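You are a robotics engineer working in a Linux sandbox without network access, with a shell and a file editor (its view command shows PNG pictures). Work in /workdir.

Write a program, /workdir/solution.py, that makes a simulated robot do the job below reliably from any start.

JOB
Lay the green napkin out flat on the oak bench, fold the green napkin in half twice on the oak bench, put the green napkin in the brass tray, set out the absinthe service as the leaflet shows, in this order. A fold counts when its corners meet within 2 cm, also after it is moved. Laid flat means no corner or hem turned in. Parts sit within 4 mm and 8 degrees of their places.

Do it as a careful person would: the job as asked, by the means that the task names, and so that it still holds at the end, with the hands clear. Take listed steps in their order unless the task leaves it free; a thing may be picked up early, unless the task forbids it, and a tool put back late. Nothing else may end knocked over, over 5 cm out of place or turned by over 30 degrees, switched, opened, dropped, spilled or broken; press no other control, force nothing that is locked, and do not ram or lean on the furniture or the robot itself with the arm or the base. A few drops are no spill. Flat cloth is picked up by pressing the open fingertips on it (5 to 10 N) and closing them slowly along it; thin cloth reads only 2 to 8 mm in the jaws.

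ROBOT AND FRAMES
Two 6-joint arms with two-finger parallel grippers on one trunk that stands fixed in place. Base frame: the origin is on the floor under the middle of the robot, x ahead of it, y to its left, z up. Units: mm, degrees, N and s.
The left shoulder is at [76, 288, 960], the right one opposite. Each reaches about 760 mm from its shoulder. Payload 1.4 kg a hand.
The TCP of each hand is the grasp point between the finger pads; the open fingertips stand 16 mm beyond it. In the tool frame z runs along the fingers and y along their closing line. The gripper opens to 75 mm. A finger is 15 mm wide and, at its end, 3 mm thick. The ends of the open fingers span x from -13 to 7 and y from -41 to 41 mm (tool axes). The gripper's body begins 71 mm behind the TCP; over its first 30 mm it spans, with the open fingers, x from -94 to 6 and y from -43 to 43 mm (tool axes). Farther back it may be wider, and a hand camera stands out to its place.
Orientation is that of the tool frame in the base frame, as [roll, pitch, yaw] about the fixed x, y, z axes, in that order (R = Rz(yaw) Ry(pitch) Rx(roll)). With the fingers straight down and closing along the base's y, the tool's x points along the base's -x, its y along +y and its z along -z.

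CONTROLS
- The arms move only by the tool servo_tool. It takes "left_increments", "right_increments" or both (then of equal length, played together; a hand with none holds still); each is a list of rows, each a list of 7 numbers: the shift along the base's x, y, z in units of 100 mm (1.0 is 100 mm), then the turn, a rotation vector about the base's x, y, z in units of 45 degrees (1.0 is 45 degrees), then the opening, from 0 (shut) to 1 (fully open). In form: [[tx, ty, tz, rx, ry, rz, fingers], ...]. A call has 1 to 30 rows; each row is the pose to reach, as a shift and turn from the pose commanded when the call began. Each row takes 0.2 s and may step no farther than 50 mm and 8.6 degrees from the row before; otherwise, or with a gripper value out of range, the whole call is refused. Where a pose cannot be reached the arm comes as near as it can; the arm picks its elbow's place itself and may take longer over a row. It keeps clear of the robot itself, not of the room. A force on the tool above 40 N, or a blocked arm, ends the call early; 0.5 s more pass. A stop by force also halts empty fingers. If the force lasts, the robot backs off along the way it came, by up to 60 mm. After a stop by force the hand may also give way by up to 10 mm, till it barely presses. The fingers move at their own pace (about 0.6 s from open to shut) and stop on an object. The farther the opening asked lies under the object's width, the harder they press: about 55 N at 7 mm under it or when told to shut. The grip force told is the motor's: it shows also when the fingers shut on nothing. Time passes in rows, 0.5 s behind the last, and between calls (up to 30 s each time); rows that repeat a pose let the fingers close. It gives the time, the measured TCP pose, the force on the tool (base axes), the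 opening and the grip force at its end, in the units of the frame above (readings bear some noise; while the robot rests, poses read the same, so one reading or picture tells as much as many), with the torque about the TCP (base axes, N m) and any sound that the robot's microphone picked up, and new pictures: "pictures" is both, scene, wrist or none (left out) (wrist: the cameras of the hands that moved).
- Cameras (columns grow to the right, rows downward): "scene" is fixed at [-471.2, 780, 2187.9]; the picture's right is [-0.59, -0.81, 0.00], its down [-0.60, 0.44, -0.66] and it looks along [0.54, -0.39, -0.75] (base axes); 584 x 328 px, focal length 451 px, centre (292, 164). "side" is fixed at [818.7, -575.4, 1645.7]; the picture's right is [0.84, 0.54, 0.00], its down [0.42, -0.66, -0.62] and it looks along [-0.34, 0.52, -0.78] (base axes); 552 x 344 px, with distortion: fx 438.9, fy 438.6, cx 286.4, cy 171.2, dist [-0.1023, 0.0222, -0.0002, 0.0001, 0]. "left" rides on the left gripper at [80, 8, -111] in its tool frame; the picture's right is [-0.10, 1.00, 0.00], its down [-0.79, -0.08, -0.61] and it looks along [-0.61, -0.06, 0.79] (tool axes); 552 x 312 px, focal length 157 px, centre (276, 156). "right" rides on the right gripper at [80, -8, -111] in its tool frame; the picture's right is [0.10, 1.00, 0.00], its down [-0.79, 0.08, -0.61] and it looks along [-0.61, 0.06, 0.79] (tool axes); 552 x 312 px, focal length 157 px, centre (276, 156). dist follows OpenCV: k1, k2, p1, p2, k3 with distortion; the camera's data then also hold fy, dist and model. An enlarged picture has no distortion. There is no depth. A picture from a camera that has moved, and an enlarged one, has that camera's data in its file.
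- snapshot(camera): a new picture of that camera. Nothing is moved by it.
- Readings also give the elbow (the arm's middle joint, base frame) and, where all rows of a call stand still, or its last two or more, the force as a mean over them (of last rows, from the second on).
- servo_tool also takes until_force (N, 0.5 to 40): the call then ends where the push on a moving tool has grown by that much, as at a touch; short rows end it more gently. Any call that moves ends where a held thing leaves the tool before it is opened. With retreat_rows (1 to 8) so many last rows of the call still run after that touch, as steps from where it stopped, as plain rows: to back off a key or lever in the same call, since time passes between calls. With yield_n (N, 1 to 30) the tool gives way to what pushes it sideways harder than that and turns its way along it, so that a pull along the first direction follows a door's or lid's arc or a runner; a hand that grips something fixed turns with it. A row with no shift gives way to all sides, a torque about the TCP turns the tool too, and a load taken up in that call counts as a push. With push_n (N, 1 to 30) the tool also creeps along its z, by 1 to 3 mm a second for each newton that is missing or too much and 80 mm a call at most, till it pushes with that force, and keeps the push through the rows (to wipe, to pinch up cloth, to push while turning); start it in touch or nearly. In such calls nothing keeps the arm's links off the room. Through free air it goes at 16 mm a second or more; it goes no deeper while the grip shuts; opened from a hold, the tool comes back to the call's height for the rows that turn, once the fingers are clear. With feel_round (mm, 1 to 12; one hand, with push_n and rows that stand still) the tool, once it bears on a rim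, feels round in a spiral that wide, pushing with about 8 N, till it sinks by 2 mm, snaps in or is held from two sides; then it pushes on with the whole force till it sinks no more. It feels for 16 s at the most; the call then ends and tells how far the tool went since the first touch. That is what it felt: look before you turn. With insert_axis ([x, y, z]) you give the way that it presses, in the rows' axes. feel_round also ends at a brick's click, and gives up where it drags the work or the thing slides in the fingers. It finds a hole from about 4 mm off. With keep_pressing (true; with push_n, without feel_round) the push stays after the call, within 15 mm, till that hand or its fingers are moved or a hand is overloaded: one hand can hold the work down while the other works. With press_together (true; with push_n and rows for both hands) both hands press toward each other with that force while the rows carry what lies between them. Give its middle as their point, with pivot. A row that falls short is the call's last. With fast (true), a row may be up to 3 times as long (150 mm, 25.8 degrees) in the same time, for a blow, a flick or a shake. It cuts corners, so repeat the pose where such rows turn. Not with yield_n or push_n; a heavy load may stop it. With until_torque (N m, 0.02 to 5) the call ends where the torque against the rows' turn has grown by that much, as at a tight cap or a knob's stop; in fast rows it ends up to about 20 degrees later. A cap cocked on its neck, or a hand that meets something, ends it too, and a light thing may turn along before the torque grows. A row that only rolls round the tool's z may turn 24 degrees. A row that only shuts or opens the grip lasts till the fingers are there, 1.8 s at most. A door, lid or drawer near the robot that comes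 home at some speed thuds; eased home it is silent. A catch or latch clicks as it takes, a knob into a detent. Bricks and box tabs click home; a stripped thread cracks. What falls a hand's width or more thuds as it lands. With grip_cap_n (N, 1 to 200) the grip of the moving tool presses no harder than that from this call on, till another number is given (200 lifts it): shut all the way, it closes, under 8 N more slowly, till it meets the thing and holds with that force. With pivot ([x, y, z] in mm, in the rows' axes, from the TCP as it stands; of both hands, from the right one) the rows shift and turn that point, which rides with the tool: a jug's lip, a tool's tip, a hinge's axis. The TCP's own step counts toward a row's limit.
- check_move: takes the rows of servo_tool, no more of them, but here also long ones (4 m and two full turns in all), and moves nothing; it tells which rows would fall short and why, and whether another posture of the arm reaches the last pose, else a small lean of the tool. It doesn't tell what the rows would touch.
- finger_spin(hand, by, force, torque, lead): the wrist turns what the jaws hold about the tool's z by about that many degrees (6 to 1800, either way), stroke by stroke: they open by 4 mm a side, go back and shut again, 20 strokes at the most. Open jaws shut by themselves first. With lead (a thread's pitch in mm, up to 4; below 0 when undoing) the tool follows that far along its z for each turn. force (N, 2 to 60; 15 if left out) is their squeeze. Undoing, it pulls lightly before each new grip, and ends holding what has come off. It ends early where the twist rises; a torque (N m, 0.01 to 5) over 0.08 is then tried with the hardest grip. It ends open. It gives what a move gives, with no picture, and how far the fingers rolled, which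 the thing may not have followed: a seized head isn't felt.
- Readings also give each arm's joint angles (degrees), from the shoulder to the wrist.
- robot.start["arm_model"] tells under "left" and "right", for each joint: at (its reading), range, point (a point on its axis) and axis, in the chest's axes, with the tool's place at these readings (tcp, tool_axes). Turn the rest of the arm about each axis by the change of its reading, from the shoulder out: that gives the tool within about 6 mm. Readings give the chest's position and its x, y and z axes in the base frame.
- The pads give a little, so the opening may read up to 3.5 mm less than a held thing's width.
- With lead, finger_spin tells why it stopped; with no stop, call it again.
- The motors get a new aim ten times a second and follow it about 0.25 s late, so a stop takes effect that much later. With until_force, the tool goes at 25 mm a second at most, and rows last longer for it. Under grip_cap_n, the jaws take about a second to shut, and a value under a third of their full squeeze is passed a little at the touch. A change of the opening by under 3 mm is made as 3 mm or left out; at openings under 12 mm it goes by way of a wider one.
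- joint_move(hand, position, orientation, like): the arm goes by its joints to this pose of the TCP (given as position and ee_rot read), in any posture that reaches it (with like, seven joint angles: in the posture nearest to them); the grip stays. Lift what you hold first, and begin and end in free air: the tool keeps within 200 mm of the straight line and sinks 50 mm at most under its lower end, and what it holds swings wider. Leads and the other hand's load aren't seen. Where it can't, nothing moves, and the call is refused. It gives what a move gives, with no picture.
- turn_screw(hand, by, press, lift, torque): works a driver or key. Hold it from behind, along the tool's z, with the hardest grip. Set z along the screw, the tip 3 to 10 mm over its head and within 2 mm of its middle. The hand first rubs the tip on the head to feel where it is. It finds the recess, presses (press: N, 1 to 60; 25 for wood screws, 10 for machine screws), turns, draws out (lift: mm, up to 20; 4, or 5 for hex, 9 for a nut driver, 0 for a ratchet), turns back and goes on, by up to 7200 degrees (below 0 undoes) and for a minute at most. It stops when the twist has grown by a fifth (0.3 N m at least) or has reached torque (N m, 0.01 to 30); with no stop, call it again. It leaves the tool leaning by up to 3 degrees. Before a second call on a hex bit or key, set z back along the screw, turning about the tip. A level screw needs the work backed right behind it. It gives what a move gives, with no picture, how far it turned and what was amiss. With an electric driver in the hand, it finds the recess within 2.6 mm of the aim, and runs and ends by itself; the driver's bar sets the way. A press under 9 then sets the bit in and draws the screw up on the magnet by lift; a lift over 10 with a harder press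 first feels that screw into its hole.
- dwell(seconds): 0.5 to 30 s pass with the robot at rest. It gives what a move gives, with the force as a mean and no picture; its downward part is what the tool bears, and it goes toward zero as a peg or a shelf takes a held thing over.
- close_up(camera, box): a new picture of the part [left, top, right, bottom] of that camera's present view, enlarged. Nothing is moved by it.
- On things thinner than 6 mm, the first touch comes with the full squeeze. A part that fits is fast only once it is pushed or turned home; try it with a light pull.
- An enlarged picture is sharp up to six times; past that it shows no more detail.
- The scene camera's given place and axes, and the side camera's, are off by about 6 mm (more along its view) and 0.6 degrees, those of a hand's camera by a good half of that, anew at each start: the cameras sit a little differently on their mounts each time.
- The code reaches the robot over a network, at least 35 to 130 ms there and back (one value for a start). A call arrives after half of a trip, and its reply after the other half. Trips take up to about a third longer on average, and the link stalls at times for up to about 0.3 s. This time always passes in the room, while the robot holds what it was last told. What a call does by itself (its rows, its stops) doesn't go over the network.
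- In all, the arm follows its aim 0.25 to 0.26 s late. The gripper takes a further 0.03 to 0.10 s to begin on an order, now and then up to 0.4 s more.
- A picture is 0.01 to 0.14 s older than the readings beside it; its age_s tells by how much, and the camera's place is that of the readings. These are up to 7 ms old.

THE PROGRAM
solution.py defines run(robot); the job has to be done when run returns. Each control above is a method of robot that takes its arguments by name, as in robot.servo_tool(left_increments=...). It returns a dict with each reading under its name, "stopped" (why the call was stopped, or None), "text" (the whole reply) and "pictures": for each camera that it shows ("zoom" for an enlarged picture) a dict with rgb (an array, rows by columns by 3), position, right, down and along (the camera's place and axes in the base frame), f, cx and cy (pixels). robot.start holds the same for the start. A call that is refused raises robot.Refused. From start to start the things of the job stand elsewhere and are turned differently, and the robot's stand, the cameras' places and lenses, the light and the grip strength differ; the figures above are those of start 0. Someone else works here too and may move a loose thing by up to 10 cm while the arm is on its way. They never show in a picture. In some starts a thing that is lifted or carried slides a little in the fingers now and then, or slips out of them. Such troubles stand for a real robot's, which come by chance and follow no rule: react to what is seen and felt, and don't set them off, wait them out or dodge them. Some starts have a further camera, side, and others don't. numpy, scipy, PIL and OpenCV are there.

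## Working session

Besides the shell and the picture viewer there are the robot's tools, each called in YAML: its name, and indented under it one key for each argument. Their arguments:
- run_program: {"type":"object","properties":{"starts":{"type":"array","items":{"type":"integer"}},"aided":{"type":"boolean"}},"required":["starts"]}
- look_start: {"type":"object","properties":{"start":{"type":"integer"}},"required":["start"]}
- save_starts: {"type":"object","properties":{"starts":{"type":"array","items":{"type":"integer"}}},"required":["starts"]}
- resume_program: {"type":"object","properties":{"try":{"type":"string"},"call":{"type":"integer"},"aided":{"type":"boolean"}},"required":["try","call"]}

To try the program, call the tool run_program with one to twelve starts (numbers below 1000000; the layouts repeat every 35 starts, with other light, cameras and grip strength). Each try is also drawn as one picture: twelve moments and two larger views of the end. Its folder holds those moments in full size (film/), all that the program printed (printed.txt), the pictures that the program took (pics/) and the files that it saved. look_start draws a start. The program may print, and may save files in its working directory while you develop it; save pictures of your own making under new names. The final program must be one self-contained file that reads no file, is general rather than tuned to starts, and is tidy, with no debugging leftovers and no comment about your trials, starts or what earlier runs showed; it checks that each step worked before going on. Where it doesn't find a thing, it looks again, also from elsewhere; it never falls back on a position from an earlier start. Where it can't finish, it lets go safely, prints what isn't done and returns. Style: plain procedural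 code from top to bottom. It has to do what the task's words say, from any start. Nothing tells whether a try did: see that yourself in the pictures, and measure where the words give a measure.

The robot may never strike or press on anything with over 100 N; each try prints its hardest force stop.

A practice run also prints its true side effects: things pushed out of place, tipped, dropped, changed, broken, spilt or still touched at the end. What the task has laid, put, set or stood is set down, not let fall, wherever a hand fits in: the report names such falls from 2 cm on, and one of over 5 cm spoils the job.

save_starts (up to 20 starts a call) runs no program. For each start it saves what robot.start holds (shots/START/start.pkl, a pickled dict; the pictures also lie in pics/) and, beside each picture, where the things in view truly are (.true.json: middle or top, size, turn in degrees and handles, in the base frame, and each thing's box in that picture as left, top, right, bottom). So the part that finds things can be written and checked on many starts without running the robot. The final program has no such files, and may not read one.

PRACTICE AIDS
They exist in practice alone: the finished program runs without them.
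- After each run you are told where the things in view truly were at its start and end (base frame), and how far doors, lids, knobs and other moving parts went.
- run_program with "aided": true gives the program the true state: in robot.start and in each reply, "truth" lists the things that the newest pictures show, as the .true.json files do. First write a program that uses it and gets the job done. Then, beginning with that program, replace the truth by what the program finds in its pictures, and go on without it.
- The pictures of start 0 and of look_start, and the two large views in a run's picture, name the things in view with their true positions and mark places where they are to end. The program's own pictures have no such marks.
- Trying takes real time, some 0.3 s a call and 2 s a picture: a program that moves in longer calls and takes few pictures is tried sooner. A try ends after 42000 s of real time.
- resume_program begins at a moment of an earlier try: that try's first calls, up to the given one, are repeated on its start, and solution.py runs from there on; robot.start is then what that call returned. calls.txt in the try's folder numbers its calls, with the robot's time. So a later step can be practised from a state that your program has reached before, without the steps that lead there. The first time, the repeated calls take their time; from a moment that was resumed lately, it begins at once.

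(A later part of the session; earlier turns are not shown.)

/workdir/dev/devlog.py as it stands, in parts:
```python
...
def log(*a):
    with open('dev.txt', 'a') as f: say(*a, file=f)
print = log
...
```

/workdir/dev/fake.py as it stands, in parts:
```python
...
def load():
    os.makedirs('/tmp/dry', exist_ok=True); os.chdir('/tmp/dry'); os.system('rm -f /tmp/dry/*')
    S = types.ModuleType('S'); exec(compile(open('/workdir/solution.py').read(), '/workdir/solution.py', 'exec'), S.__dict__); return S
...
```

run_program:
  starts: [455,456,457,458,460,461,462,463,464,465,466,467]
  aided: true

```text
start 455: the program ran to its end; ended at 958 s after 417 calls; force stops 0; side effects: none; picture: runs/125_start455/film.png
truly, at the start (base frame, mm): green napkin middle [499.0, 104.0, 758.0], its own corners [[436.0, 115.0, 736.0], [488.0, -4.0, 736.0], [492.0, 109.0, 806.0], [510.0, 226.0, 736.0]], 18% lying open; oak bench top [587.0, 220.0, 735.0], turned -90.0 degrees; linen tray top [439.0, 413.0, 739.0], turned -93.0 degrees; walnut serving plank middle [515.0, -259.0, 766.0], turned -91.0 degrees; reservoir glass middle [247.0, -173.0, 789.0], turned 176.0 degrees; small carafe middle [411.0, -188.0, 800.0], turned -63.0 degrees; absinthe miniature middle [394.0, -285.0, 784.0], turned -148.0 degrees; dripper bowl middle [282.0, -248.0, 756.0], turned -173.0 degrees; absinthe sugar cube middle [304.0, -149.0, 752.0], turned -151.0 degrees; carafe stopper middle [294.0, -391.0, 759.0], turned 71.0 degrees; stirrer middle [369.0, -371.0, 803.0], turned -91.0 degrees; absinthe board middle [401.0, -258.0, 753.0], turned -91.0 degrees
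truly, at the end (base frame, mm): green napkin middle [437.0, 440.0, 741.0], its own corners [[509.0, 340.0, 743.0], [512.0, 343.0, 740.0], [512.0, 339.0, 741.0], [512.0, 336.0, 742.0]], 26% lying open; oak bench top [587.0, 220.0, 735.0], turned -90.0 degrees; linen tray top [440.0, 447.0, 739.0], turned -94.0 degrees; walnut serving plank middle [515.0, -259.0, 766.0], turned -91.0 degrees; reservoir glass middle [247.0, -173.0, 789.0], turned 176.0 degrees; small carafe middle [411.0, -188.0, 800.0], turned -63.0 degrees; absinthe miniature middle [394.0, -285.0, 784.0], turned -148.0 degrees; dripper bowl middle [282.0, -248.0, 756.0], turned -173.0 degrees; absinthe sugar cube middle [304.0, -149.0, 752.0], turned -151.0 degrees; carafe stopper middle [294.0, -391.0, 759.0], turned 71.0 degrees; stirrer middle [369.0, -371.0, 803.0], turned -91.0 degrees; absinthe board middle [401.0, -258.0, 753.0], turned -91.0 degrees; brass tray middle [440.0, 447.0, 746.0], turned -94.0 degrees
heap 1 0.86 0.96 0.96 0.99 FLAT; set l-4 r-5 tent [0, 0] strip [ 11 372   6 375]; mis 15.7 2; mis 6.9 3; mis 1.7 0; fold 7/7; box [192 191] 8; bite 3.2/2.0 tow 7/7; box [190 193] 15;

start 456: the program ran to its end; ended at 1027 s after 458 calls; force stops 0; side effects: none; picture: runs/125_start456/film.png
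truly, at the start (base frame, mm): green napkin middle [500.0, 104.0, 758.0], its own corners [[436.0, 114.0, 736.0], [488.0, -4.0, 736.0], [503.0, 129.0, 802.0], [514.0, 226.0, 738.0]], 18% lying open; oak bench top [587.0, 220.0, 735.0], turned -90.0 degrees; linen tray top [410.0, 353.0, 739.0], turned -89.0 degrees; walnut serving plank middle [507.0, -250.0, 766.0], turned -87.0 degrees; reservoir glass middle [394.0, -168.0, 789.0], turned 99.0 degrees; small carafe middle [385.0, -253.0, 800.0], turned 84.0 degrees; absinthe miniature middle [268.0, -318.0, 784.0], turned -67.0 degrees; dripper bowl middle [312.0, -176.0, 756.0], turned -87.0 degrees; absinthe sugar cube middle [438.0, -240.0, 752.0], turned 80.0 degrees; carafe stopper middle [432.0, -322.0, 759.0], turned -102.0 degrees; stirrer middle [368.0, -372.0, 804.0], turned -87.0 degrees; absinthe board middle [392.0, -256.0, 753.0], turned -87.0 degrees; brass tray middle [410.0, 353.0, 746.0], turned -89.0 degrees
truly, at the end (base frame, mm): green napkin middle [394.0, 439.0, 742.0], its own corners [[457.0, 332.0, 750.0], [475.0, 340.0, 740.0], [477.0, 341.0, 745.0], [456.0, 333.0, 749.0]], 26% lying open; oak bench top [587.0, 220.0, 735.0], turned -90.0 degrees; linen tray top [410.0, 453.0, 739.0], turned -90.0 degrees; walnut serving plank middle [507.0, -250.0, 766.0], turned -87.0 degrees; reservoir glass middle [394.0, -168.0, 789.0], turned 99.0 degrees; small carafe middle [385.0, -253.0, 800.0], turned 84.0 degrees; absinthe miniature middle [268.0, -318.0, 784.0], turned -67.0 degrees; dripper bowl middle [312.0, -176.0, 756.0], turned -87.0 degrees; absinthe sugar cube middle [259.0, -238.0, 752.0], turned 90.0 degrees; carafe stopper middle [432.0, -322.0, 759.0], turned -102.0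 degrees; stirrer middle [368.0, -372.0, 803.0], turned -87.0 degrees; brass tray middle [410.0, 453.0, 746.0], turned -90.0 degrees; absinthe board middle [392.0, -256.0, 753.0], turned -87.0 degrees
heap 1 0.87 0.91 0.92 0.95 0.98 FLAT; set l-5 r0 tent [-2, -1] strip [  6 377   8 375]; mis 16.8 -1; mis 9.2 -8; mis 3.8 3; fold 23/22; box [206 191] 12; bite 3.5/2.2 tow 23/22; box [192 203] 18;

start 457: the program ran to its end; ended at 890 s after 371 calls; force stops 0; side effects: none; picture: runs/125_start457/film.png
truly, at the start (base frame, mm): green napkin middle [499.0, 104.0, 758.0], its own corners [[436.0, 115.0, 736.0], [488.0, -4.0, 736.0], [492.0, 109.0, 806.0], [510.0, 226.0, 736.0]], 18% lying open; oak bench top [587.0, 220.0, 735.0], turned -90.0 degrees; linen tray top [426.0, 388.0, 739.0], turned -102.0 degrees; walnut serving plank middle [516.0, -253.0, 766.0], turned -92.0 degrees; reservoir glass middle [419.0, -155.0, 789.0], turned -92.0 degrees; small carafe middle [416.0, -240.0, 800.0], turned -92.0 degrees; absinthe miniature middle [304.0, -370.0, 784.0], turned -125.0 degrees; dripper bowl middle [328.0, -162.0, 756.0], turned -92.0 degrees; absinthe sugar cube middle [258.0, -259.0, 752.0], turned 160.0 degrees; carafe stopper middle [265.0, -197.0, 759.0], turned 148.0 degrees; stirrer middle [368.0, -361.0, 803.0], turned -92.0 degrees; absinthe board middle [401.0, -249.0, 753.0], turned -92.0 degrees; brass tray middle [426.0, 388.0, 746.0], turned -102.0 degrees
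truly, at the end (base frame, mm): green napkin middle [419.0, 474.0, 741.0], its own corners [[479.0, 364.0, 741.0], [470.0, 361.0, 740.0], [479.0, 360.0, 740.0], [476.0, 363.0, 741.0]], 26% lying open; oak bench top [587.0, 220.0, 735.0], turned -90.0 degrees; linen tray top [431.0, 479.0, 739.0], turned -106.0 degrees; walnut serving plank middle [516.0, -253.0, 766.0], turned -92.0 degrees; reservoir glass middle [419.0, -155.0, 789.0], turned -92.0 degrees; small carafe middle [416.0, -240.0, 800.0], turned -92.0 degrees; absinthe miniature middle [304.0, -370.0, 784.0], turned -125.0 degrees; dripper bowl middle [328.0, -162.0, 756.0], turned -92.0 degrees; absinthe sugar cube middle [258.0, -259.0, 752.0], turned 160.0 degrees; carafe stopper middle [265.0, -197.0, 759.0], turned 148.0 degrees; stirrer middle [368.0, -361.0, 803.0], turned -92.0 degrees; brass tray middle [431.0, 479.0, 746.0], turned -106.0 degrees; absinthe board middle [401.0, -249.0, 753.0], turned -92.0 degrees; absinthe leaflet middle [848.0, 389.0, 868.0], turned -95.0 degrees
heap 1 0.87 0.99 1.0 FLAT; set l-14 r-2 set l-4 tent [0, 4] strip [  2 378  18 375]; mis 14.4 -7; mis 7.6 -3; mis 1.7 -1; fold 18/18; box [188 191] 8; bite 3.2/2.3 tow 10/9; box [191 194] 12;

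start 458: the program ran to its end; ended at 1399 s after 540 calls; force stops 0; side effects: none; picture: runs/125_start458/film.png
truly, at the start (base frame, mm): green napkin middle [499.0, 104.0, 758.0], its own corners [[436.0, 115.0, 736.0], [488.0, -4.0, 736.0], [492.0, 109.0, 806.0], [510.0, 226.0, 736.0]], 18% lying open; oak bench top [587.0, 220.0, 735.0], turned -90.0 degrees; linen tray top [433.0, 417.0, 739.0], turned -75.0 degrees; walnut serving plank middle [528.0, -303.0, 766.0], turned 89.0 degrees; reservoir glass middle [400.0, -168.0, 789.0], turned -91.0 degrees; small carafe middle [425.0, -353.0, 800.0], turned 78.0 degrees; absinthe miniature middle [224.0, -387.0, 784.0], turned 169.0 degrees; dripper bowl middle [310.0, -177.0, 756.0], turned -91.0 degrees; absinthe sugar cube middle [294.0, -106.0, 743.0], turned 13.0 degrees; carafe stopper middle [251.0, -187.0, 759.0], turned 174.0 degrees; stirrer middle [353.0, -374.0, 803.0], turned -91.0 degrees; absinthe board middle [384.0, -263.0, 753.0], turned -91.0 degrees; brass tray middle [433.0, 417.0, 746.0], turned -75.0 degrees
truly, at the end (base frame, mm): green napkin middle [440.0, 174.0, 755.0], its own corners [[448.0, 105.0, 736.0], [361.0, 145.0, 736.0], [352.0, 186.0, 736.0], [370.0, 195.0, 743.0]], 21% lying open; oak bench top [587.0, 220.0, 735.0], turned -90.0 degrees; linen tray top [383.0, 476.0, 739.0], turned -78.0 degrees; walnut serving plank middle [528.0, -303.0, 766.0], turned 89.0 degrees; reservoir glass middle [400.0, -168.0, 789.0], turned -91.0 degrees; small carafe middle [425.0, -353.0, 800.0], turned 78.0 degrees; absinthe miniature middle [224.0, -387.0, 784.0], turned 169.0 degrees; dripper bowl middle [310.0, -177.0, 756.0], turned -91.0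 degrees; absinthe sugar cube middle [384.0, -298.0, 752.0], turned 2.0 degrees; carafe stopper middle [251.0, -187.0, 759.0], turned 174.0 degrees; stirrer middle [352.0, -374.0, 803.0], turned -91.0 degrees; absinthe board middle [384.0, -263.0, 753.0], turned -91.0 degrees; small wooden bin middle [742.0, -317.0, 772.0], turned -117.0 degrees; brass tray middle [383.0, 476.0, 746.0], turned -78.0 degrees
heap 1 0.3 heap 1 0.51 doubled right heap 1 0.3 heap 1 0.2 heap 1 0.21 NOT the napkin does not lie flat

start 460: the program ran to its end; ended at 1559 s after 626 calls; force stops 0; side effects: none; picture: runs/125_start460/film.png
truly, at the start (base frame, mm): green napkin middle [499.0, 104.0, 758.0], its own corners [[436.0, 115.0, 736.0], [488.0, -4.0, 736.0], [492.0, 109.0, 806.0], [510.0, 226.0, 736.0]], 18% lying open; oak bench top [587.0, 220.0, 735.0], turned -90.0 degrees; linen tray top [402.0, 467.0, 739.0], turned -93.0 degrees; walnut serving plank middle [501.0, -261.0, 766.0], turned -88.0 degrees; reservoir glass middle [331.0, -158.0, 789.0], turned -75.0 degrees; small carafe middle [394.0, -284.0, 800.0], turned -113.0 degrees; absinthe miniature middle [428.0, -370.0, 784.0], turned -158.0 degrees; dripper bowl middle [238.0, -165.0, 756.0], turned -74.0 degrees; absinthe sugar cube middle [285.0, -418.0, 743.0], turned 113.0 degrees; carafe stopper middle [228.0, -238.0, 759.0], turned 90.0 degrees; stirrer middle [360.0, -378.0, 803.0], turned -88.0 degrees; absinthe board middle [387.0, -264.0, 753.0], turned -88.0 degrees; brass tray middle [402.0, 467.0, 746.0], turned -93.0 degrees
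truly, at the end (base frame, mm): green napkin middle [363.0, 111.0, 741.0], its own corners [[296.0, -51.0, 752.0], [240.0, 275.0, 754.0], [557.0, 241.0, 736.0], [441.0, -33.0, 737.0]], 60% lying open; oak bench top [587.0, 220.0, 735.0], turned -90.0 degrees; linen tray top [402.0, 467.0, 739.0], turned -93.0 degrees; walnut serving plank middle [501.0, -261.0, 766.0], turned -88.0 degrees; reservoir glass middle [331.0, -158.0, 789.0], turned -75.0 degrees; small carafe middle [394.0, -284.0, 800.0], turned -113.0 degrees; absinthe miniature middle [428.0, -370.0, 784.0], turned -158.0 degrees; dripper bowl middle [238.0, -165.0, 756.0], turned -74.0 degrees; absinthe sugar cube middle [285.0, -418.0, 743.0], turned 113.0 degrees; carafe stopper middle [228.0, -238.0, 759.0], turned 90.0 degrees; stirrer middle [360.0, -378.0, 803.0], turned -88.0 degrees; absinthe board middle [387.0, -264.0, 753.0], turned -88.0 degrees
doubled right doubled right doubled right heap 1 0.25 doubled right heap 1 0.53 heap 1 0.21 heap 1 0.6 NOT the napkin does not lie flat

start 461: the program ran to its end; ended at 1017 s after 446 calls; force stops 0; side effects: none; picture: runs/125_start461/film.png
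truly, at the start (base frame, mm): green napkin middle [499.0, 104.0, 758.0], its own corners [[436.0, 115.0, 736.0], [488.0, -4.0, 736.0], [492.0, 109.0, 806.0], [510.0, 226.0, 736.0]], 18% lying open; oak bench top [587.0, 220.0, 735.0], turned -90.0 degrees; linen tray top [401.0, 405.0, 739.0], turned -61.0 degrees; walnut serving plank middle [499.0, -262.0, 766.0], turned -88.0 degrees; reservoir glass middle [401.0, -207.0, 789.0], turned -174.0 degrees; small carafe middle [400.0, -289.0, 800.0], turned -91.0 degrees; absinthe miniature middle [399.0, -379.0, 784.0], turned 130.0 degrees; dripper bowl middle [250.0, -220.0, 756.0], turned -80.0 degrees; absinthe sugar cube middle [237.0, -294.0, 752.0], turned -22.0 degrees; carafe stopper middle [298.0, -394.0, 759.0], turned -21.0 degrees; stirrer middle [359.0, -381.0, 804.0], turned -88.0 degrees; absinthe board middle [384.0, -267.0, 753.0], turned -88.0 degrees; brass tray middle [401.0, 405.0, 746.0], turned -61.0 degrees
truly, at the end (base frame, mm): green napkin middle [384.0, 478.0, 742.0], its own corners [[358.0, 354.0, 743.0], [359.0, 358.0, 740.0], [362.0, 351.0, 741.0], [357.0, 353.0, 742.0]], 26% lying open; oak bench top [587.0, 220.0, 735.0], turned -90.0 degrees; linen tray top [385.0, 478.0, 739.0], turned -57.0 degrees; walnut serving plank middle [499.0, -262.0, 766.0], turned -88.0 degrees; reservoir glass middle [401.0, -207.0, 789.0], turned -174.0 degrees; small carafe middle [400.0, -289.0, 800.0], turned -91.0 degrees; absinthe miniature middle [399.0, -379.0, 784.0], turned 130.0 degrees; dripper bowl middle [250.0, -220.0, 756.0], turned -80.0 degrees; absinthe sugar cube middle [237.0, -294.0, 752.0], turned -22.0 degrees; carafe stopper middle [298.0, -394.0, 759.0], turned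 -21.0 degrees; stirrer middle [359.0, -381.0, 804.0], turned -88.0 degrees; brass tray middle [385.0, 478.0, 746.0], turned -57.0 degrees; absinthe board middle [384.0, -267.0, 753.0], turned -88.0 degrees; teal t-shirt middle [585.0, 747.0, 783.0], its own corners (two of the hem, then the upper outer ends) [[592.0, 653.0, 743.0], [566.0, 758.0, 741.0], [714.0, 666.0, 751.0], [525.0, 679.0, 740.0]], the middle of its top edge [619.0, 858.0, 743.0], 12% lying open; small wooden bin middle [700.0, -280.0, 772.0], turned -73.0 degrees
heap 1 0.88 0.92 0.98 FLAT; set l0 r1 set l-3 tent [5, 12] box [377 343] 22; 0.99 FLAT; set l-5 r-9 tent [1, 0] strip [  8 374  10 377]; mis 20.2 -2; mis 8.4 -3; mis 2.8 -1; fold 10/10; box [196 191] 10; bite 3.4/2.5 tow 8/8; box [192 191] 17;

start 462: the program ran to its end; ended at 899 s after 380 calls; force stops 0; side effects: none; picture: runs/125_start462/film.png
truly, at the start (base frame, mm): green napkin middle [499.0, 104.0, 758.0], its own corners [[436.0, 115.0, 736.0], [488.0, -4.0, 736.0], [492.0, 109.0, 806.0], [510.0, 226.0, 736.0]], 18% lying open; oak bench top [587.0, 220.0, 735.0], turned -90.0 degrees; linen tray top [413.0, 407.0, 739.0], turned -90.0 degrees; walnut serving plank middle [491.0, -194.0, 766.0], turned -89.0 degrees; reservoir glass middle [399.0, -161.0, 789.0], turned -88.0 degrees; small carafe middle [260.0, -375.0, 800.0], turned -138.0 degrees; absinthe miniature middle [407.0, -379.0, 784.0], turned 66.0 degrees; dripper bowl middle [265.0, -133.0, 756.0], turned 73.0 degrees; absinthe sugar cube middle [326.0, -384.0, 752.0], turned 31.0 degrees; carafe stopper middle [272.0, -226.0, 759.0], turned -42.0 degrees; stirrer middle [361.0, -370.0, 803.0], turned -88.0 degrees; absinthe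 board middle [387.0, -257.0, 753.0], turned -88.0 degrees; brass tray middle [413.0, 407.0, 746.0], turned -90.0 degrees
truly, at the end (base frame, mm): green napkin middle [369.0, 521.0, 741.0], its own corners [[466.0, 438.0, 742.0], [464.0, 441.0, 740.0], [466.0, 438.0, 740.0], [464.0, 438.0, 741.0]], 25% lying open; oak bench top [587.0, 220.0, 735.0], turned -90.0 degrees; linen tray top [360.0, 508.0, 739.0], turned -95.0 degrees; walnut serving plank middle [491.0, -194.0, 766.0], turned -89.0 degrees; reservoir glass middle [398.0, -159.0, 789.0], turned -89.0 degrees; small carafe middle [260.0, -375.0, 800.0], turned -138.0 degrees; absinthe miniature middle [407.0, -379.0, 784.0], turned 66.0 degrees; dripper bowl middle [387.0, -273.0, 756.0], turned 77.0 degrees; absinthe sugar cube middle [326.0, -384.0, 752.0], turned 31.0 degrees; carafe stopper middle [272.0, -226.0, 759.0], turned -42.0 degrees; stirrer middle [361.0, -370.0, 803.0], turned -88.0 degrees; brass tray middle [360.0, 508.0, 746.0], turned -95.0 degrees; absinthe board middle [387.0, -257.0, 753.0], turned -88.0 degrees; teal t-shirt middle [583.0, 744.0, 783.0], its own corners (two of the hem, then the upper outer ends) [[591.0, 650.0, 743.0], [563.0, 754.0, 741.0], [712.0, 664.0, 751.0], [523.0, 675.0, 740.0]], the middle of its top edge [615.0, 855.0, 743.0], 12% lying open
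heap 1 0.92 0.94 1.0 FLAT; set l-5 r-4 tent [2, -3] strip [  7 377   4 375]; mis 15.9 1; mis 8.5 0; mis 1.7 0; fold 6/6; box [191 191] 9; bite 4.1/2.2 tow 4/4; box [190 189] 16;

start 463: the program ran to its end; ended at 980 s after 453 calls; force stops 0; side effects: none; picture: runs/125_start463/film.png
truly, at the start (base frame, mm): green napkin middle [499.0, 104.0, 758.0], its own corners [[436.0, 115.0, 736.0], [488.0, -4.0, 736.0], [492.0, 109.0, 806.0], [510.0, 226.0, 736.0]], 18% lying open; oak bench top [587.0, 220.0, 735.0], turned -90.0 degrees; linen tray top [410.0, 372.0, 739.0], turned -85.0 degrees; walnut serving plank middle [501.0, -266.0, 766.0], turned 89.0 degrees; reservoir glass middle [252.0, -316.0, 789.0], turned -179.0 degrees; small carafe middle [282.0, -129.0, 800.0], turned -140.0 degrees; absinthe miniature middle [401.0, -277.0, 784.0], turned -148.0 degrees; dripper bowl middle [381.0, -140.0, 756.0], turned 124.0 degrees; absinthe sugar cube middle [408.0, -367.0, 752.0], turned -91.0 degrees; carafe stopper middle [292.0, -250.0, 759.0], turned 30.0 degrees; stirrer middle [369.0, -373.0, 803.0], turned -89.0 degrees; absinthe board middle [397.0, -259.0, 753.0], turned -89.0 degrees; brass tray middle [410.0, 372.0, 746.0], turned -85.0 degrees
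truly, at the end (base frame, mm): green napkin middle [415.0, 441.0, 741.0], its own corners [[491.0, 356.0, 745.0], [507.0, 348.0, 749.0], [507.0, 348.0, 750.0], [493.0, 350.0, 744.0]], 27% lying open; oak bench top [587.0, 220.0, 735.0], turned -90.0 degrees; linen tray top [407.0, 457.0, 739.0], turned -86.0 degrees; walnut serving plank middle [501.0, -266.0, 766.0], turned 89.0 degrees; reservoir glass middle [252.0, -316.0, 789.0], turned -179.0 degrees; small carafe middle [265.0, -187.0, 800.0], turned -139.0 degrees; absinthe miniature middle [401.0, -277.0, 784.0], turned -148.0 degrees; dripper bowl middle [365.0, -185.0, 756.0], turned 123.0 degrees; absinthe sugar cube middle [408.0, -367.0, 752.0], turned -91.0 degrees; carafe stopper middle [292.0, -250.0, 759.0], turned 30.0 degrees; stirrer middle [369.0, -373.0, 803.0], turned -89.0 degrees; brass tray middle [407.0, 457.0, 746.0], turned -86.0 degrees; absinthe board middle [397.0, -259.0, 753.0], turned -89.0 degrees; small wooden bin middle [671.0, -339.0, 772.0], turned -92.0 degrees
heap 1 0.93 0.95 1.0 FLAT; set l-11 r-4 set l1 set l-1 tent [5, -1] strip [  4 374   5 370]; mis 16.4 3; mis 9.8 7; mis 2.6 0; fold 8/8; box [192 194] 6; bite 0.0/0.0 tow 13/13; box [197 190] 14; bite 2.7/2.1 tow 16/13; box [192 195] 24; tow 17/15; box [191 199] 23; tow 19/18; box [196 199] 15;

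start 464: the program ran to its end; ended at 808 s after 372 calls; force stops 0; side effects: none; picture: runs/125_start464/film.png
truly, at the start (base frame, mm): green napkin middle [499.0, 154.0, 758.0], its own corners [[436.0, 165.0, 736.0], [488.0, 46.0, 736.0], [492.0, 159.0, 806.0], [510.0, 276.0, 736.0]], 18% lying open; oak bench top [587.0, 270.0, 735.0], turned -90.0 degrees; linen tray top [419.0, 517.0, 739.0], turned -100.0 degrees; walnut serving plank middle [503.0, -206.0, 766.0], turned -88.0 degrees; reservoir glass middle [273.0, -221.0, 789.0], turned -71.0 degrees; small carafe middle [397.0, -163.0, 800.0], turned 52.0 degrees; absinthe miniature middle [409.0, -300.0, 784.0], turned -5.0 degrees; dripper bowl middle [314.0, -70.0, 754.0], turned -103.0 degrees; absinthe sugar cube middle [224.0, -132.0, 752.0], turned -5.0 degrees; carafe stopper middle [268.0, -304.0, 759.0], turned 106.0 degrees; stirrer middle [363.0, -326.0, 803.0], turned -88.0 degrees; absinthe board middle [388.0, -211.0, 753.0], turned -88.0 degrees; brass tray middle [419.0, 517.0, 746.0], turned -100.0 degrees
truly, at the end (base frame, mm): green napkin middle [430.0, 519.0, 742.0], its own corners [[505.0, 421.0, 742.0], [509.0, 421.0, 740.0], [510.0, 422.0, 740.0], [505.0, 417.0, 740.0]], 26% lying open; oak bench top [587.0, 270.0, 735.0], turned -90.0 degrees; linen tray top [419.0, 517.0, 739.0], turned -100.0 degrees; walnut serving plank middle [503.0, -206.0, 766.0], turned -88.0 degrees; reservoir glass middle [273.0, -221.0, 789.0], turned -71.0 degrees; small carafe middle [397.0, -163.0, 800.0], turned 52.0 degrees; absinthe miniature middle [409.0, -300.0, 784.0], turned -5.0 degrees; dripper bowl middle [315.0, -139.0, 756.0], turned -71.0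 degrees; absinthe sugar cube middle [224.0, -132.0, 752.0], turned -5.0 degrees; carafe stopper middle [268.0, -304.0, 759.0], turned 106.0 degrees; stirrer middle [363.0, -326.0, 803.0], turned -88.0 degrees; brass tray middle [419.0, 517.0, 746.0], turned -100.0 degrees; absinthe board middle [388.0, -211.0, 753.0], turned -88.0 degrees; absinthe leaflet middle [836.0, 431.0, 868.0], turned -83.0 degrees
heap 1 0.9 0.93 1.0 FLAT; set l-15 r-3 set l-1 set l-3 tent [5, -2] strip [  3 374   2 374]; mis 16.5 -9; mis 6.5 -2; mis 1.9 0; fold 5/5; box [188 193] 9; bite 3.6/2.1 tow 7/7; box [188 193] 17;

start 465: the program ran to its end; ended at 1114 s after 496 calls; force stops 0; side effects: none; picture: runs/125_start465/film.png
truly, at the start (base frame, mm): green napkin middle [499.0, 104.0, 758.0], its own corners [[436.0, 115.0, 736.0], [488.0, -4.0, 736.0], [492.0, 109.0, 806.0], [510.0, 226.0, 736.0]], 18% lying open; oak bench top [587.0, 220.0, 735.0], turned -90.0 degrees; linen tray top [417.0, 377.0, 739.0], turned -98.0 degrees; walnut serving plank middle [500.0, -268.0, 766.0], turned -91.0 degrees; reservoir glass middle [394.0, -59.0, 761.0], turned -4.0 degrees; small carafe middle [366.0, -264.0, 800.0], turned 10.0 degrees; absinthe miniature middle [225.0, -335.0, 784.0], turned -56.0 degrees; dripper bowl middle [280.0, -205.0, 756.0], turned 155.0 degrees; absinthe sugar cube middle [294.0, -139.0, 752.0], turned -36.0 degrees; carafe stopper middle [243.0, -395.0, 759.0], turned 180.0 degrees; stirrer middle [354.0, -379.0, 803.0], turned -91.0 degrees; absinthe board middle [385.0, -267.0, 753.0], turned -91.0 degrees; brass tray middle [417.0, 377.0, 746.0], turned -98.0 degrees
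truly, at the end (base frame, mm): green napkin middle [409.0, 444.0, 742.0], its own corners [[472.0, 334.0, 742.0], [478.0, 336.0, 740.0], [477.0, 339.0, 741.0], [471.0, 334.0, 740.0]], 26% lying open; oak bench top [587.0, 220.0, 735.0], turned -90.0 degrees; linen tray top [418.0, 454.0, 739.0], turned -100.0 degrees; walnut serving plank middle [500.0, -268.0, 766.0], turned -91.0 degrees; reservoir glass middle [403.0, -194.0, 789.0], turned -160.0 degrees; small carafe middle [366.0, -264.0, 800.0], turned 10.0 degrees; absinthe miniature middle [225.0, -335.0, 784.0], turned -56.0 degrees; dripper bowl middle [280.0, -205.0, 756.0], turned 155.0 degrees; absinthe sugar cube middle [294.0, -139.0, 752.0], turned -36.0 degrees; carafe stopper middle [243.0, -395.0, 759.0], turned 180.0 degrees; stirrer middle [354.0, -378.0, 803.0], turned -91.0 degrees; brass tray middle [418.0, 454.0, 746.0], turned -100.0 degrees; absinthe board middle [385.0, -267.0, 753.0], turned -91.0 degrees
heap 1 0.87 0.98 0.99 FLAT; set l-20 r-4 set l0 set l-3 tent [0, -20] box [377 347] 20; 0.99 FLAT; set l-18 r3 set l1 set l-7 tent [2, 0] strip [  5 379   5 372]; mis 15.7 1; mis 8.7 1; mis 1.9 0; fold 7/7; box [189 192] 6; bite 2.9/2.9 tow 8/8; box [188 192] 23;

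start 466: the program ran to its end; ended at 1628 s after 700 calls; force stops 1, the hardest at 40 N; side effects: none; picture: runs/125_start466/film.png
truly, at the start (base frame, mm): green napkin middle [501.0, 104.0, 758.0], its own corners [[436.0, 114.0, 736.0], [488.0, -4.0, 736.0], [502.0, 130.0, 801.0], [520.0, 221.0, 736.0]], 19% lying open; oak bench top [587.0, 220.0, 735.0], turned -90.0 degrees; linen tray top [402.0, 328.0, 739.0], turned -107.0 degrees; walnut serving plank middle [495.0, -257.0, 766.0], turned -87.0 degrees; reservoir glass middle [387.0, -63.0, 761.0], turned 2.0 degrees; small carafe middle [397.0, -209.0, 800.0], turned -7.0 degrees; absinthe miniature middle [291.0, -393.0, 784.0], turned 18.0 degrees; dripper bowl middle [245.0, -140.0, 756.0], turned -104.0 degrees; absinthe sugar cube middle [420.0, -380.0, 752.0], turned -84.0 degrees; carafe stopper middle [222.0, -371.0, 759.0], turned -76.0 degrees; stirrer middle [357.0, -377.0, 804.0], turned -87.0 degrees; absinthe board middle [381.0, -263.0, 753.0], turned -87.0 degrees; brass tray middle [402.0, 328.0, 746.0], turned -107.0 degrees
truly, at the end (base frame, mm): green napkin middle [393.0, 469.0, 742.0], its own corners [[433.0, 352.0, 752.0], [433.0, 350.0, 745.0], [440.0, 352.0, 740.0], [441.0, 355.0, 740.0]], 26% lying open; oak bench top [587.0, 220.0, 735.0], turned -90.0 degrees; linen tray top [401.0, 470.0, 739.0], turned -112.0 degrees; walnut serving plank middle [495.0, -257.0, 766.0], turned -87.0 degrees; reservoir glass middle [316.0, -192.0, 789.0], turned 21.0 degrees; small carafe middle [397.0, -209.0, 800.0], turned -7.0 degrees; absinthe miniature middle [292.0, -393.0, 784.0], turned 18.0 degrees; dripper bowl middle [382.0, -298.0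, 756.0], turned -177.0 degrees; absinthe sugar cube middle [420.0, -380.0, 752.0], turned -84.0 degrees; carafe stopper middle [222.0, -371.0, 759.0], turned -76.0 degrees; stirrer middle [357.0, -376.0, 803.0], turned -87.0 degrees; brass tray middle [401.0, 470.0, 746.0], turned -112.0 degrees; absinthe board middle [381.0, -263.0, 753.0], turned -87.0 degrees
heap 1 0.29 doubled left heap 1 0.55 heap 1 0.3 heap 1 0.72 0.86 0.97 FLAT; set l-5 r-5 tent [-5, 6] strip [363   3 366   4]; mis 14.6 2; mis 9.2 0; mis 3.3 -1; fold 17/14; box [193 192] 13; bite 3.5/2.2 tow 15/9; box [195 197] 11;

start 467: the program ran to its end; ended at 2073 s after 833 calls; force stops 0; side effects: none; picture: runs/125_start467/film.png
truly, at the start (base frame, mm): green napkin middle [499.0, 104.0, 758.0], its own corners [[436.0, 115.0, 736.0], [488.0, -4.0, 736.0], [492.0, 109.0, 806.0], [510.0, 226.0, 736.0]], 18% lying open; oak bench top [587.0, 220.0, 735.0], turned -90.0 degrees; linen tray top [393.0, 393.0, 739.0], turned -65.0 degrees; walnut serving plank middle [502.0, -284.0, 766.0], turned -98.0 degrees; reservoir glass middle [402.0, -166.0, 789.0], turned -92.0 degrees; small carafe middle [385.0, -250.0, 800.0], turned -136.0 degrees; absinthe miniature middle [267.0, -246.0, 784.0], turned 146.0 degrees; dripper bowl middle [288.0, -116.0, 754.0], turned -153.0 degrees; absinthe sugar cube middle [359.0, -334.0, 752.0], turned -178.0 degrees; carafe stopper middle [252.0, -350.0, 759.0], turned -88.0 degrees; stirrer middle [351.0, -371.0, 803.0], turned -92.0 degrees; absinthe board middle [384.0, -260.0, 753.0], turned -92.0 degrees; brass tray middle [393.0, 393.0, 746.0], turned -65.0 degrees
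truly, at the end (base frame, mm): green napkin middle [427.0, 106.0, 736.0], its own corners [[277.0, 299.0, 736.0], [234.0, -67.0, 736.0], [609.0, -93.0, 736.0], [618.0, 283.0, 737.0]], 97% lying open; oak bench top [587.0, 220.0, 735.0], turned -90.0 degrees; linen tray top [369.0, 480.0, 739.0], turned -61.0 degrees; walnut serving plank middle [502.0, -284.0, 766.0], turned -98.0 degrees; reservoir glass middle [404.0, -166.0, 789.0], turned -89.0 degrees; small carafe middle [385.0, -250.0, 800.0], turned -136.0 degrees; absinthe miniature middle [267.0, -245.0, 784.0], turned 146.0 degrees; dripper bowl middle [321.0, -182.0, 756.0], turned 166.0 degrees; absinthe sugar cube middle [359.0, -334.0, 752.0], turned -178.0 degrees; carafe stopper middle [252.0, -350.0, 759.0], turned -88.0 degrees; stirrer middle [350.0, -371.0, 803.0], turned -92.0 degrees; absinthe board middle [384.0, -260.0, 753.0], turned -92.0 degrees; brass tray middle [369.0, 480.0, 746.0], turned -61.0 degrees; small wooden bin middle [789.0, -313.0, 772.0], turned -104.0 degrees
heap 1 0.76 0.91 0.91 0.96 0.92 pair -1.0 0.83 0.96 0.94 0.93 0.95 0.93 pair 1.0 0.89 0.98 0.95 0.98 0.97 0.97 0.97 0.97 NOT the napkin does not lie flat
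```

```bash
cd /workdir/runs; for s in 455 458 460 466 467; do echo == $s; awk '/== pass/{c++} c==1' 125_start$s/dev.txt | grep -v -E "mark|stroke|lacks|flat\?|pulled|sides" | head -16 | sed 's/, /,/g; s/\.0//g' | cut -c1-170; done
```

```text
== 455
== pass 60 heap 1 0
   bite 1.9 True
dragged #95 [[431,117,736],[513,8,736],[472,271,771],[500,316,743]] 0.22 878
   corners [([509,17],116,3.4),([431,43],40,12.3),([403,702],-120,22.7),([358,699],-48,24)]
   take 15 right lean 30 body->-179 cam->-179 q=[ 43.  68.  53.  36. 110.  38.]
taut 377 #122 [[353,41,791],[364,-77,1033],[434,190,923],[420,341,932]] 0.2 1076
triangle #127 [[281,46,736],[548,-84,743],[505,181,741],[504,321,736]] 0.62 786
   corners [([280,51],16,2.3),([615,300],-139,4.2)]
   take 25 left lean 0 body->-180 cam->106 q=[ 45.  43. 100.  37.  90. -29.]
taut 289 #161 [[412,259,1111],[395,-16,1086],[429,-22,811],[422,288,798]] 0.1 1131
   carry cost 17.6
swept #164 [[327,257,747],[293,-32,738],[570,-82,746],[605,274,736]] 0.77 769
free #172 [[309,279,736],[243,-67,736],[569,-83,746],[605,274,736]] 0.86 759
   unseen 43 [597. 265. 736.]
   unseen 107 [627. 267. 736.]
   travel 2 19 15
== 458
== pass 60 heap 1 0
   bite 2 False
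dragged #123 [[429,111,736],[518,12,736],[486,340,736],[469,315,752]] 0.26 882
free #130 [[429,110,736],[518,12,736],[487,339,736],[470,325,740]] 0.3 795
== 460
== pass 60 heap 1 0
   bite 1.9 True
dragged #89 [[430,113,736],[508,5,736],[485,325,736],[508,333,744]] 0.26 882
   corners [([439,41],37,8.4),([506,14],109,20.2)]
   corners [([506,14],110,2.1),([439,41],37,14.1)]
   take 12 right lean 24 body->-146 cam->-146 q=[41. 65. 58. 33. 93.  6.]
   corners [([502,16],110,2.3),([434,46],39,10.4),([559,674],-119,24.1),([472,625],-36,24.9)]
   take 12 right lean 24 body->-124 cam->-124 q=[ 40.  62.  63.  31.  84. -15.]
dragged #161 [[379,75,736],[466,34,737],[399,321,736],[422,259,760]] 0.27 873
   corners [([464,43],172,3.3),([387,-12],74,8.8)]
   take 6 right lean 12 body->-104 cam->-104 q=[ 45.  63.  60.  47.  84. -30.]
dragged #191 [[377,91,736],[460,53,737],[410,326,736],[436,330,744]] 0.26 873
   corners [([458,62],170,6.3),([393,16],86,10)]
   corners [([458,62],170,6.5),([394,16],85,10.1)]
   take 6 right lean 12 body->-67 cam->-67 q=[ 46.  64.  58.  53.  79. -66.]
   take 6 right lean 12 body->-67 cam->-67 q=[ 46.  64.  58.  53.  79. -66.]
== 466
== pass 60 heap 1 0
   bite 0 False
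   bite 2.2 True
dragged #181 [[429,122,736],[525,32,736],[424,303,743],[455,303,736]] 0.26 884
free #188 [[429,123,736],[523,37,736],[427,295,740],[456,302,735]] 0.29 796
   unseen 192 [381. 392. 736.]
== 467
== pass 60 heap 1 0
   bite 1.6 True
dragged #112 [[429,113,736],[520,13,737],[494,320,740],[447,335,736]] 0.22 877
   corners [([457,38],45,9.3),([529,20],115,20.8),([462,183],-172,20.9)]
   corners [([528,20],118,2.5),([448,40],44,11.7),([430,701],-129,20.8),([372,701],-44,20.9)]
   take 15 right lean 30 body->-141 cam->-141 q=[39. 63. 64. 23. 90.  0.]
   corners [([519,26],116,2),([443,48],45,9.2)]
   take 12 right lean 24 body->-118 cam->-118 q=[ 39.  67.  54.  37.  81. -21.]
taut 377 #185 [[376,41,786],[349,-97,1034],[400,207,924],[391,342,912]] 0.18 1076
triangle #190 [[281,27,736],[563,-110,751],[457,207,736],[432,355,736]] 0.69 786
   corners [([292,31],23,2.2),([438,353],-68,3.8),([668,-82],142,23.8),([631,282],-157,24.1)]
   take 27 left lean 6 body->113 cam->113 q=[ 44.  42. 101.  31.  88. -24.]
taut 296 #214 [[421,270,1100],[384,-49,1091],[410,-59,816],[411,297,817]] 0.13 1136
   carry cost 24.3
swept #217 [[346,268,739],[294,-46,744],[578,-65,736],[577,297,736]] 0.68 779
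free #225 [[327,257,740],[286,-106,736],[589,-71,736],[577,297,736]] 0.76 772
```

```bash
cd /workdir/dev; python3 - <<'E'
import pickle
for s,h,a,b in ((458,'left',117,125),(466,'left',172,183),(460,'right',98,135),(467,'right',122,150)):
    L=pickle.load(open(f'/workdir/runs/125_start{s}/log.pkl','rb'))['log']; print('==',s)
    for n in range(a,b):
        k,kw,r,_=L[n]
        if k=='servo_tool' and h+'_increments' in kw: print(n,'z',round(r[h+'_position'][2]),'cmd',round(75*kw[h+'_increments'][-1][6]),'o',r[h+'_opening'],'gf',r[h+'_gripper_force'],kw.get('grip_cap_n',''),r['stopped'] or '',end=' | ')
    print()
E
```

```text
== 458
117 z 862 cmd 50 o 50.1 gf 0.0   | 118 z 767 cmd 50 o 50.1 gf 0.2   | 119 z 765 cmd 0 o 2.0 gf 5.6   | 120 z 809 cmd 0 o 2.0 gf 6.2   | 122 z 889 cmd 0 o 2.0 gf 5.8   | 
== 466
172 z 861 cmd 50 o 49.9 gf 0.1   | 173 z 766 cmd 50 o 49.9 gf 0.1   | 174 z 763 cmd 0 o 0.0 gf 46.3   | 175 z 805 cmd 0 o 0.0 gf 46.1   | 176 z 762 cmd 50 o 49.6 gf 0.1   | 177 z 759 cmd 0 o 2.2 gf 7.2   | 178 z 798 cmd 0 o 2.2 gf 6.4   | 180 z 892 cmd 0 o 2.2 gf 5.9   | 
== 460
98 z 889 cmd 75 o 75.0 gf 0.1   | 100 z 872 cmd 75 o 75.0 gf 0.0   | 101 z 870 cmd 75 o 75.0 gf 0.0   | 103 z 838 cmd 50 o 50.4 gf 0.1   | 104 z 770 cmd 50 o 50.4 gf 0.1   | 105 z 758 cmd 50 o 50.4 gf 0.0   | 106 z 756 cmd 50 o 50.2 gf 0.1   | 107 z 757 cmd 15 o 14.8 gf 0.0   | 108 z 758 cmd 15 o 14.9 gf 0.0   | 109 z 759 cmd 15 o 14.9 gf 0.1   | 110 z 759 cmd 0 o 0.4 gf 0.2 6  | 111 z 759 cmd 0 o 0.4 gf 0.1 20  | 112 z 759 cmd 0 o 0.4 gf 0.1 200  | 113 z 764 cmd 0 o 0.4 gf 0.0   | 114 z 765 cmd 50 o 50.2 gf 0.0   | 115 z 768 cmd 50 o 50.2 gf 0.1   | 116 z 758 cmd 50 o 50.2 gf 0.1   | 117 z 755 cmd 50 o 50.0 gf 0.1   | 118 z 756 cmd 15 o 14.6 gf 0.1   | 119 z 757 cmd 15 o 14.6 gf 0.2   |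 120 z 757 cmd 15 o 14.6 gf 0.0   | 121 z 757 cmd 0 o 0.0 gf 0.1 6  | 122 z 757 cmd 0 o 0.0 gf 0.1 20  | 123 z 757 cmd 0 o 0.0 gf 0.1 200  | 124 z 764 cmd 0 o 0.0 gf 0.1   | 125 z 768 cmd 50 o 49.9 gf 0.1   | 126 z 785 cmd 50 o 49.9 gf 0.1   | 127 z 886 cmd 75 o 74.9 gf 0.1   | 129 z 932 cmd 75 o 74.9 gf 0.0   | 131 z 872 cmd 75 o 74.9 gf 0.0   | 132 z 872 cmd 75 o 74.9 gf 0.0   | 134 z 837 cmd 50 o 50.4 gf 0.0   | 
== 467
123 z 916 cmd 75 o 75.0 gf 0.1   | 125 z 827 cmd 50 o 50.1 gf 0.1   | 126 z 758 cmd 50 o 50.1 gf 0.1   | 127 z 750 cmd 50 o 50.1 gf 0.1   | 128 z 748 cmd 50 o 49.9 gf 0.0   | 129 z 748 cmd 15 o 14.6 gf 0.0   | 130 z 748 cmd 15 o 14.6 gf 0.1   | 131 z 751 cmd 15 o 14.6 gf 0.0   | 132 z 750 cmd 0 o 0.0 gf 0.2 6  | 133 z 750 cmd 0 o 0.0 gf 0.1 20  | 134 z 750 cmd 0 o 0.0 gf 0.4 200  | 135 z 758 cmd 0 o 0.0 gf 0.1   | 136 z 758 cmd 50 o 50.4 gf 0.1   | 137 z 760 cmd 50 o 50.4 gf 0.1   | 138 z 749 cmd 50 o 50.4 gf 0.0   | 139 z 747 cmd 50 o 50.4 gf 0.1   | 140 z 748 cmd 15 o 15.3 gf 0.1   | 141 z 750 cmd 15 o 15.5 gf 0.1   | 142 z 750 cmd 15 o 15.5 gf 0.0   | 143 z 750 cmd 0 o 0.0 gf 39.5 6  | 144 z 750 cmd 0 o 0.0 gf 39.0 20  | 145 z 750 cmd 0 o 0.0 gf 39.0 200  | 146 z 756 cmd 0 o 0.0 gf 39.0   | 147 z 756 cmd 50 o 50.4 gf 0.1   | 148 z 774 cmd 50 o 50.4 gf 0.0   | 149 z 869 cmd 75 o 75.0 gf 0.0   | 
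```

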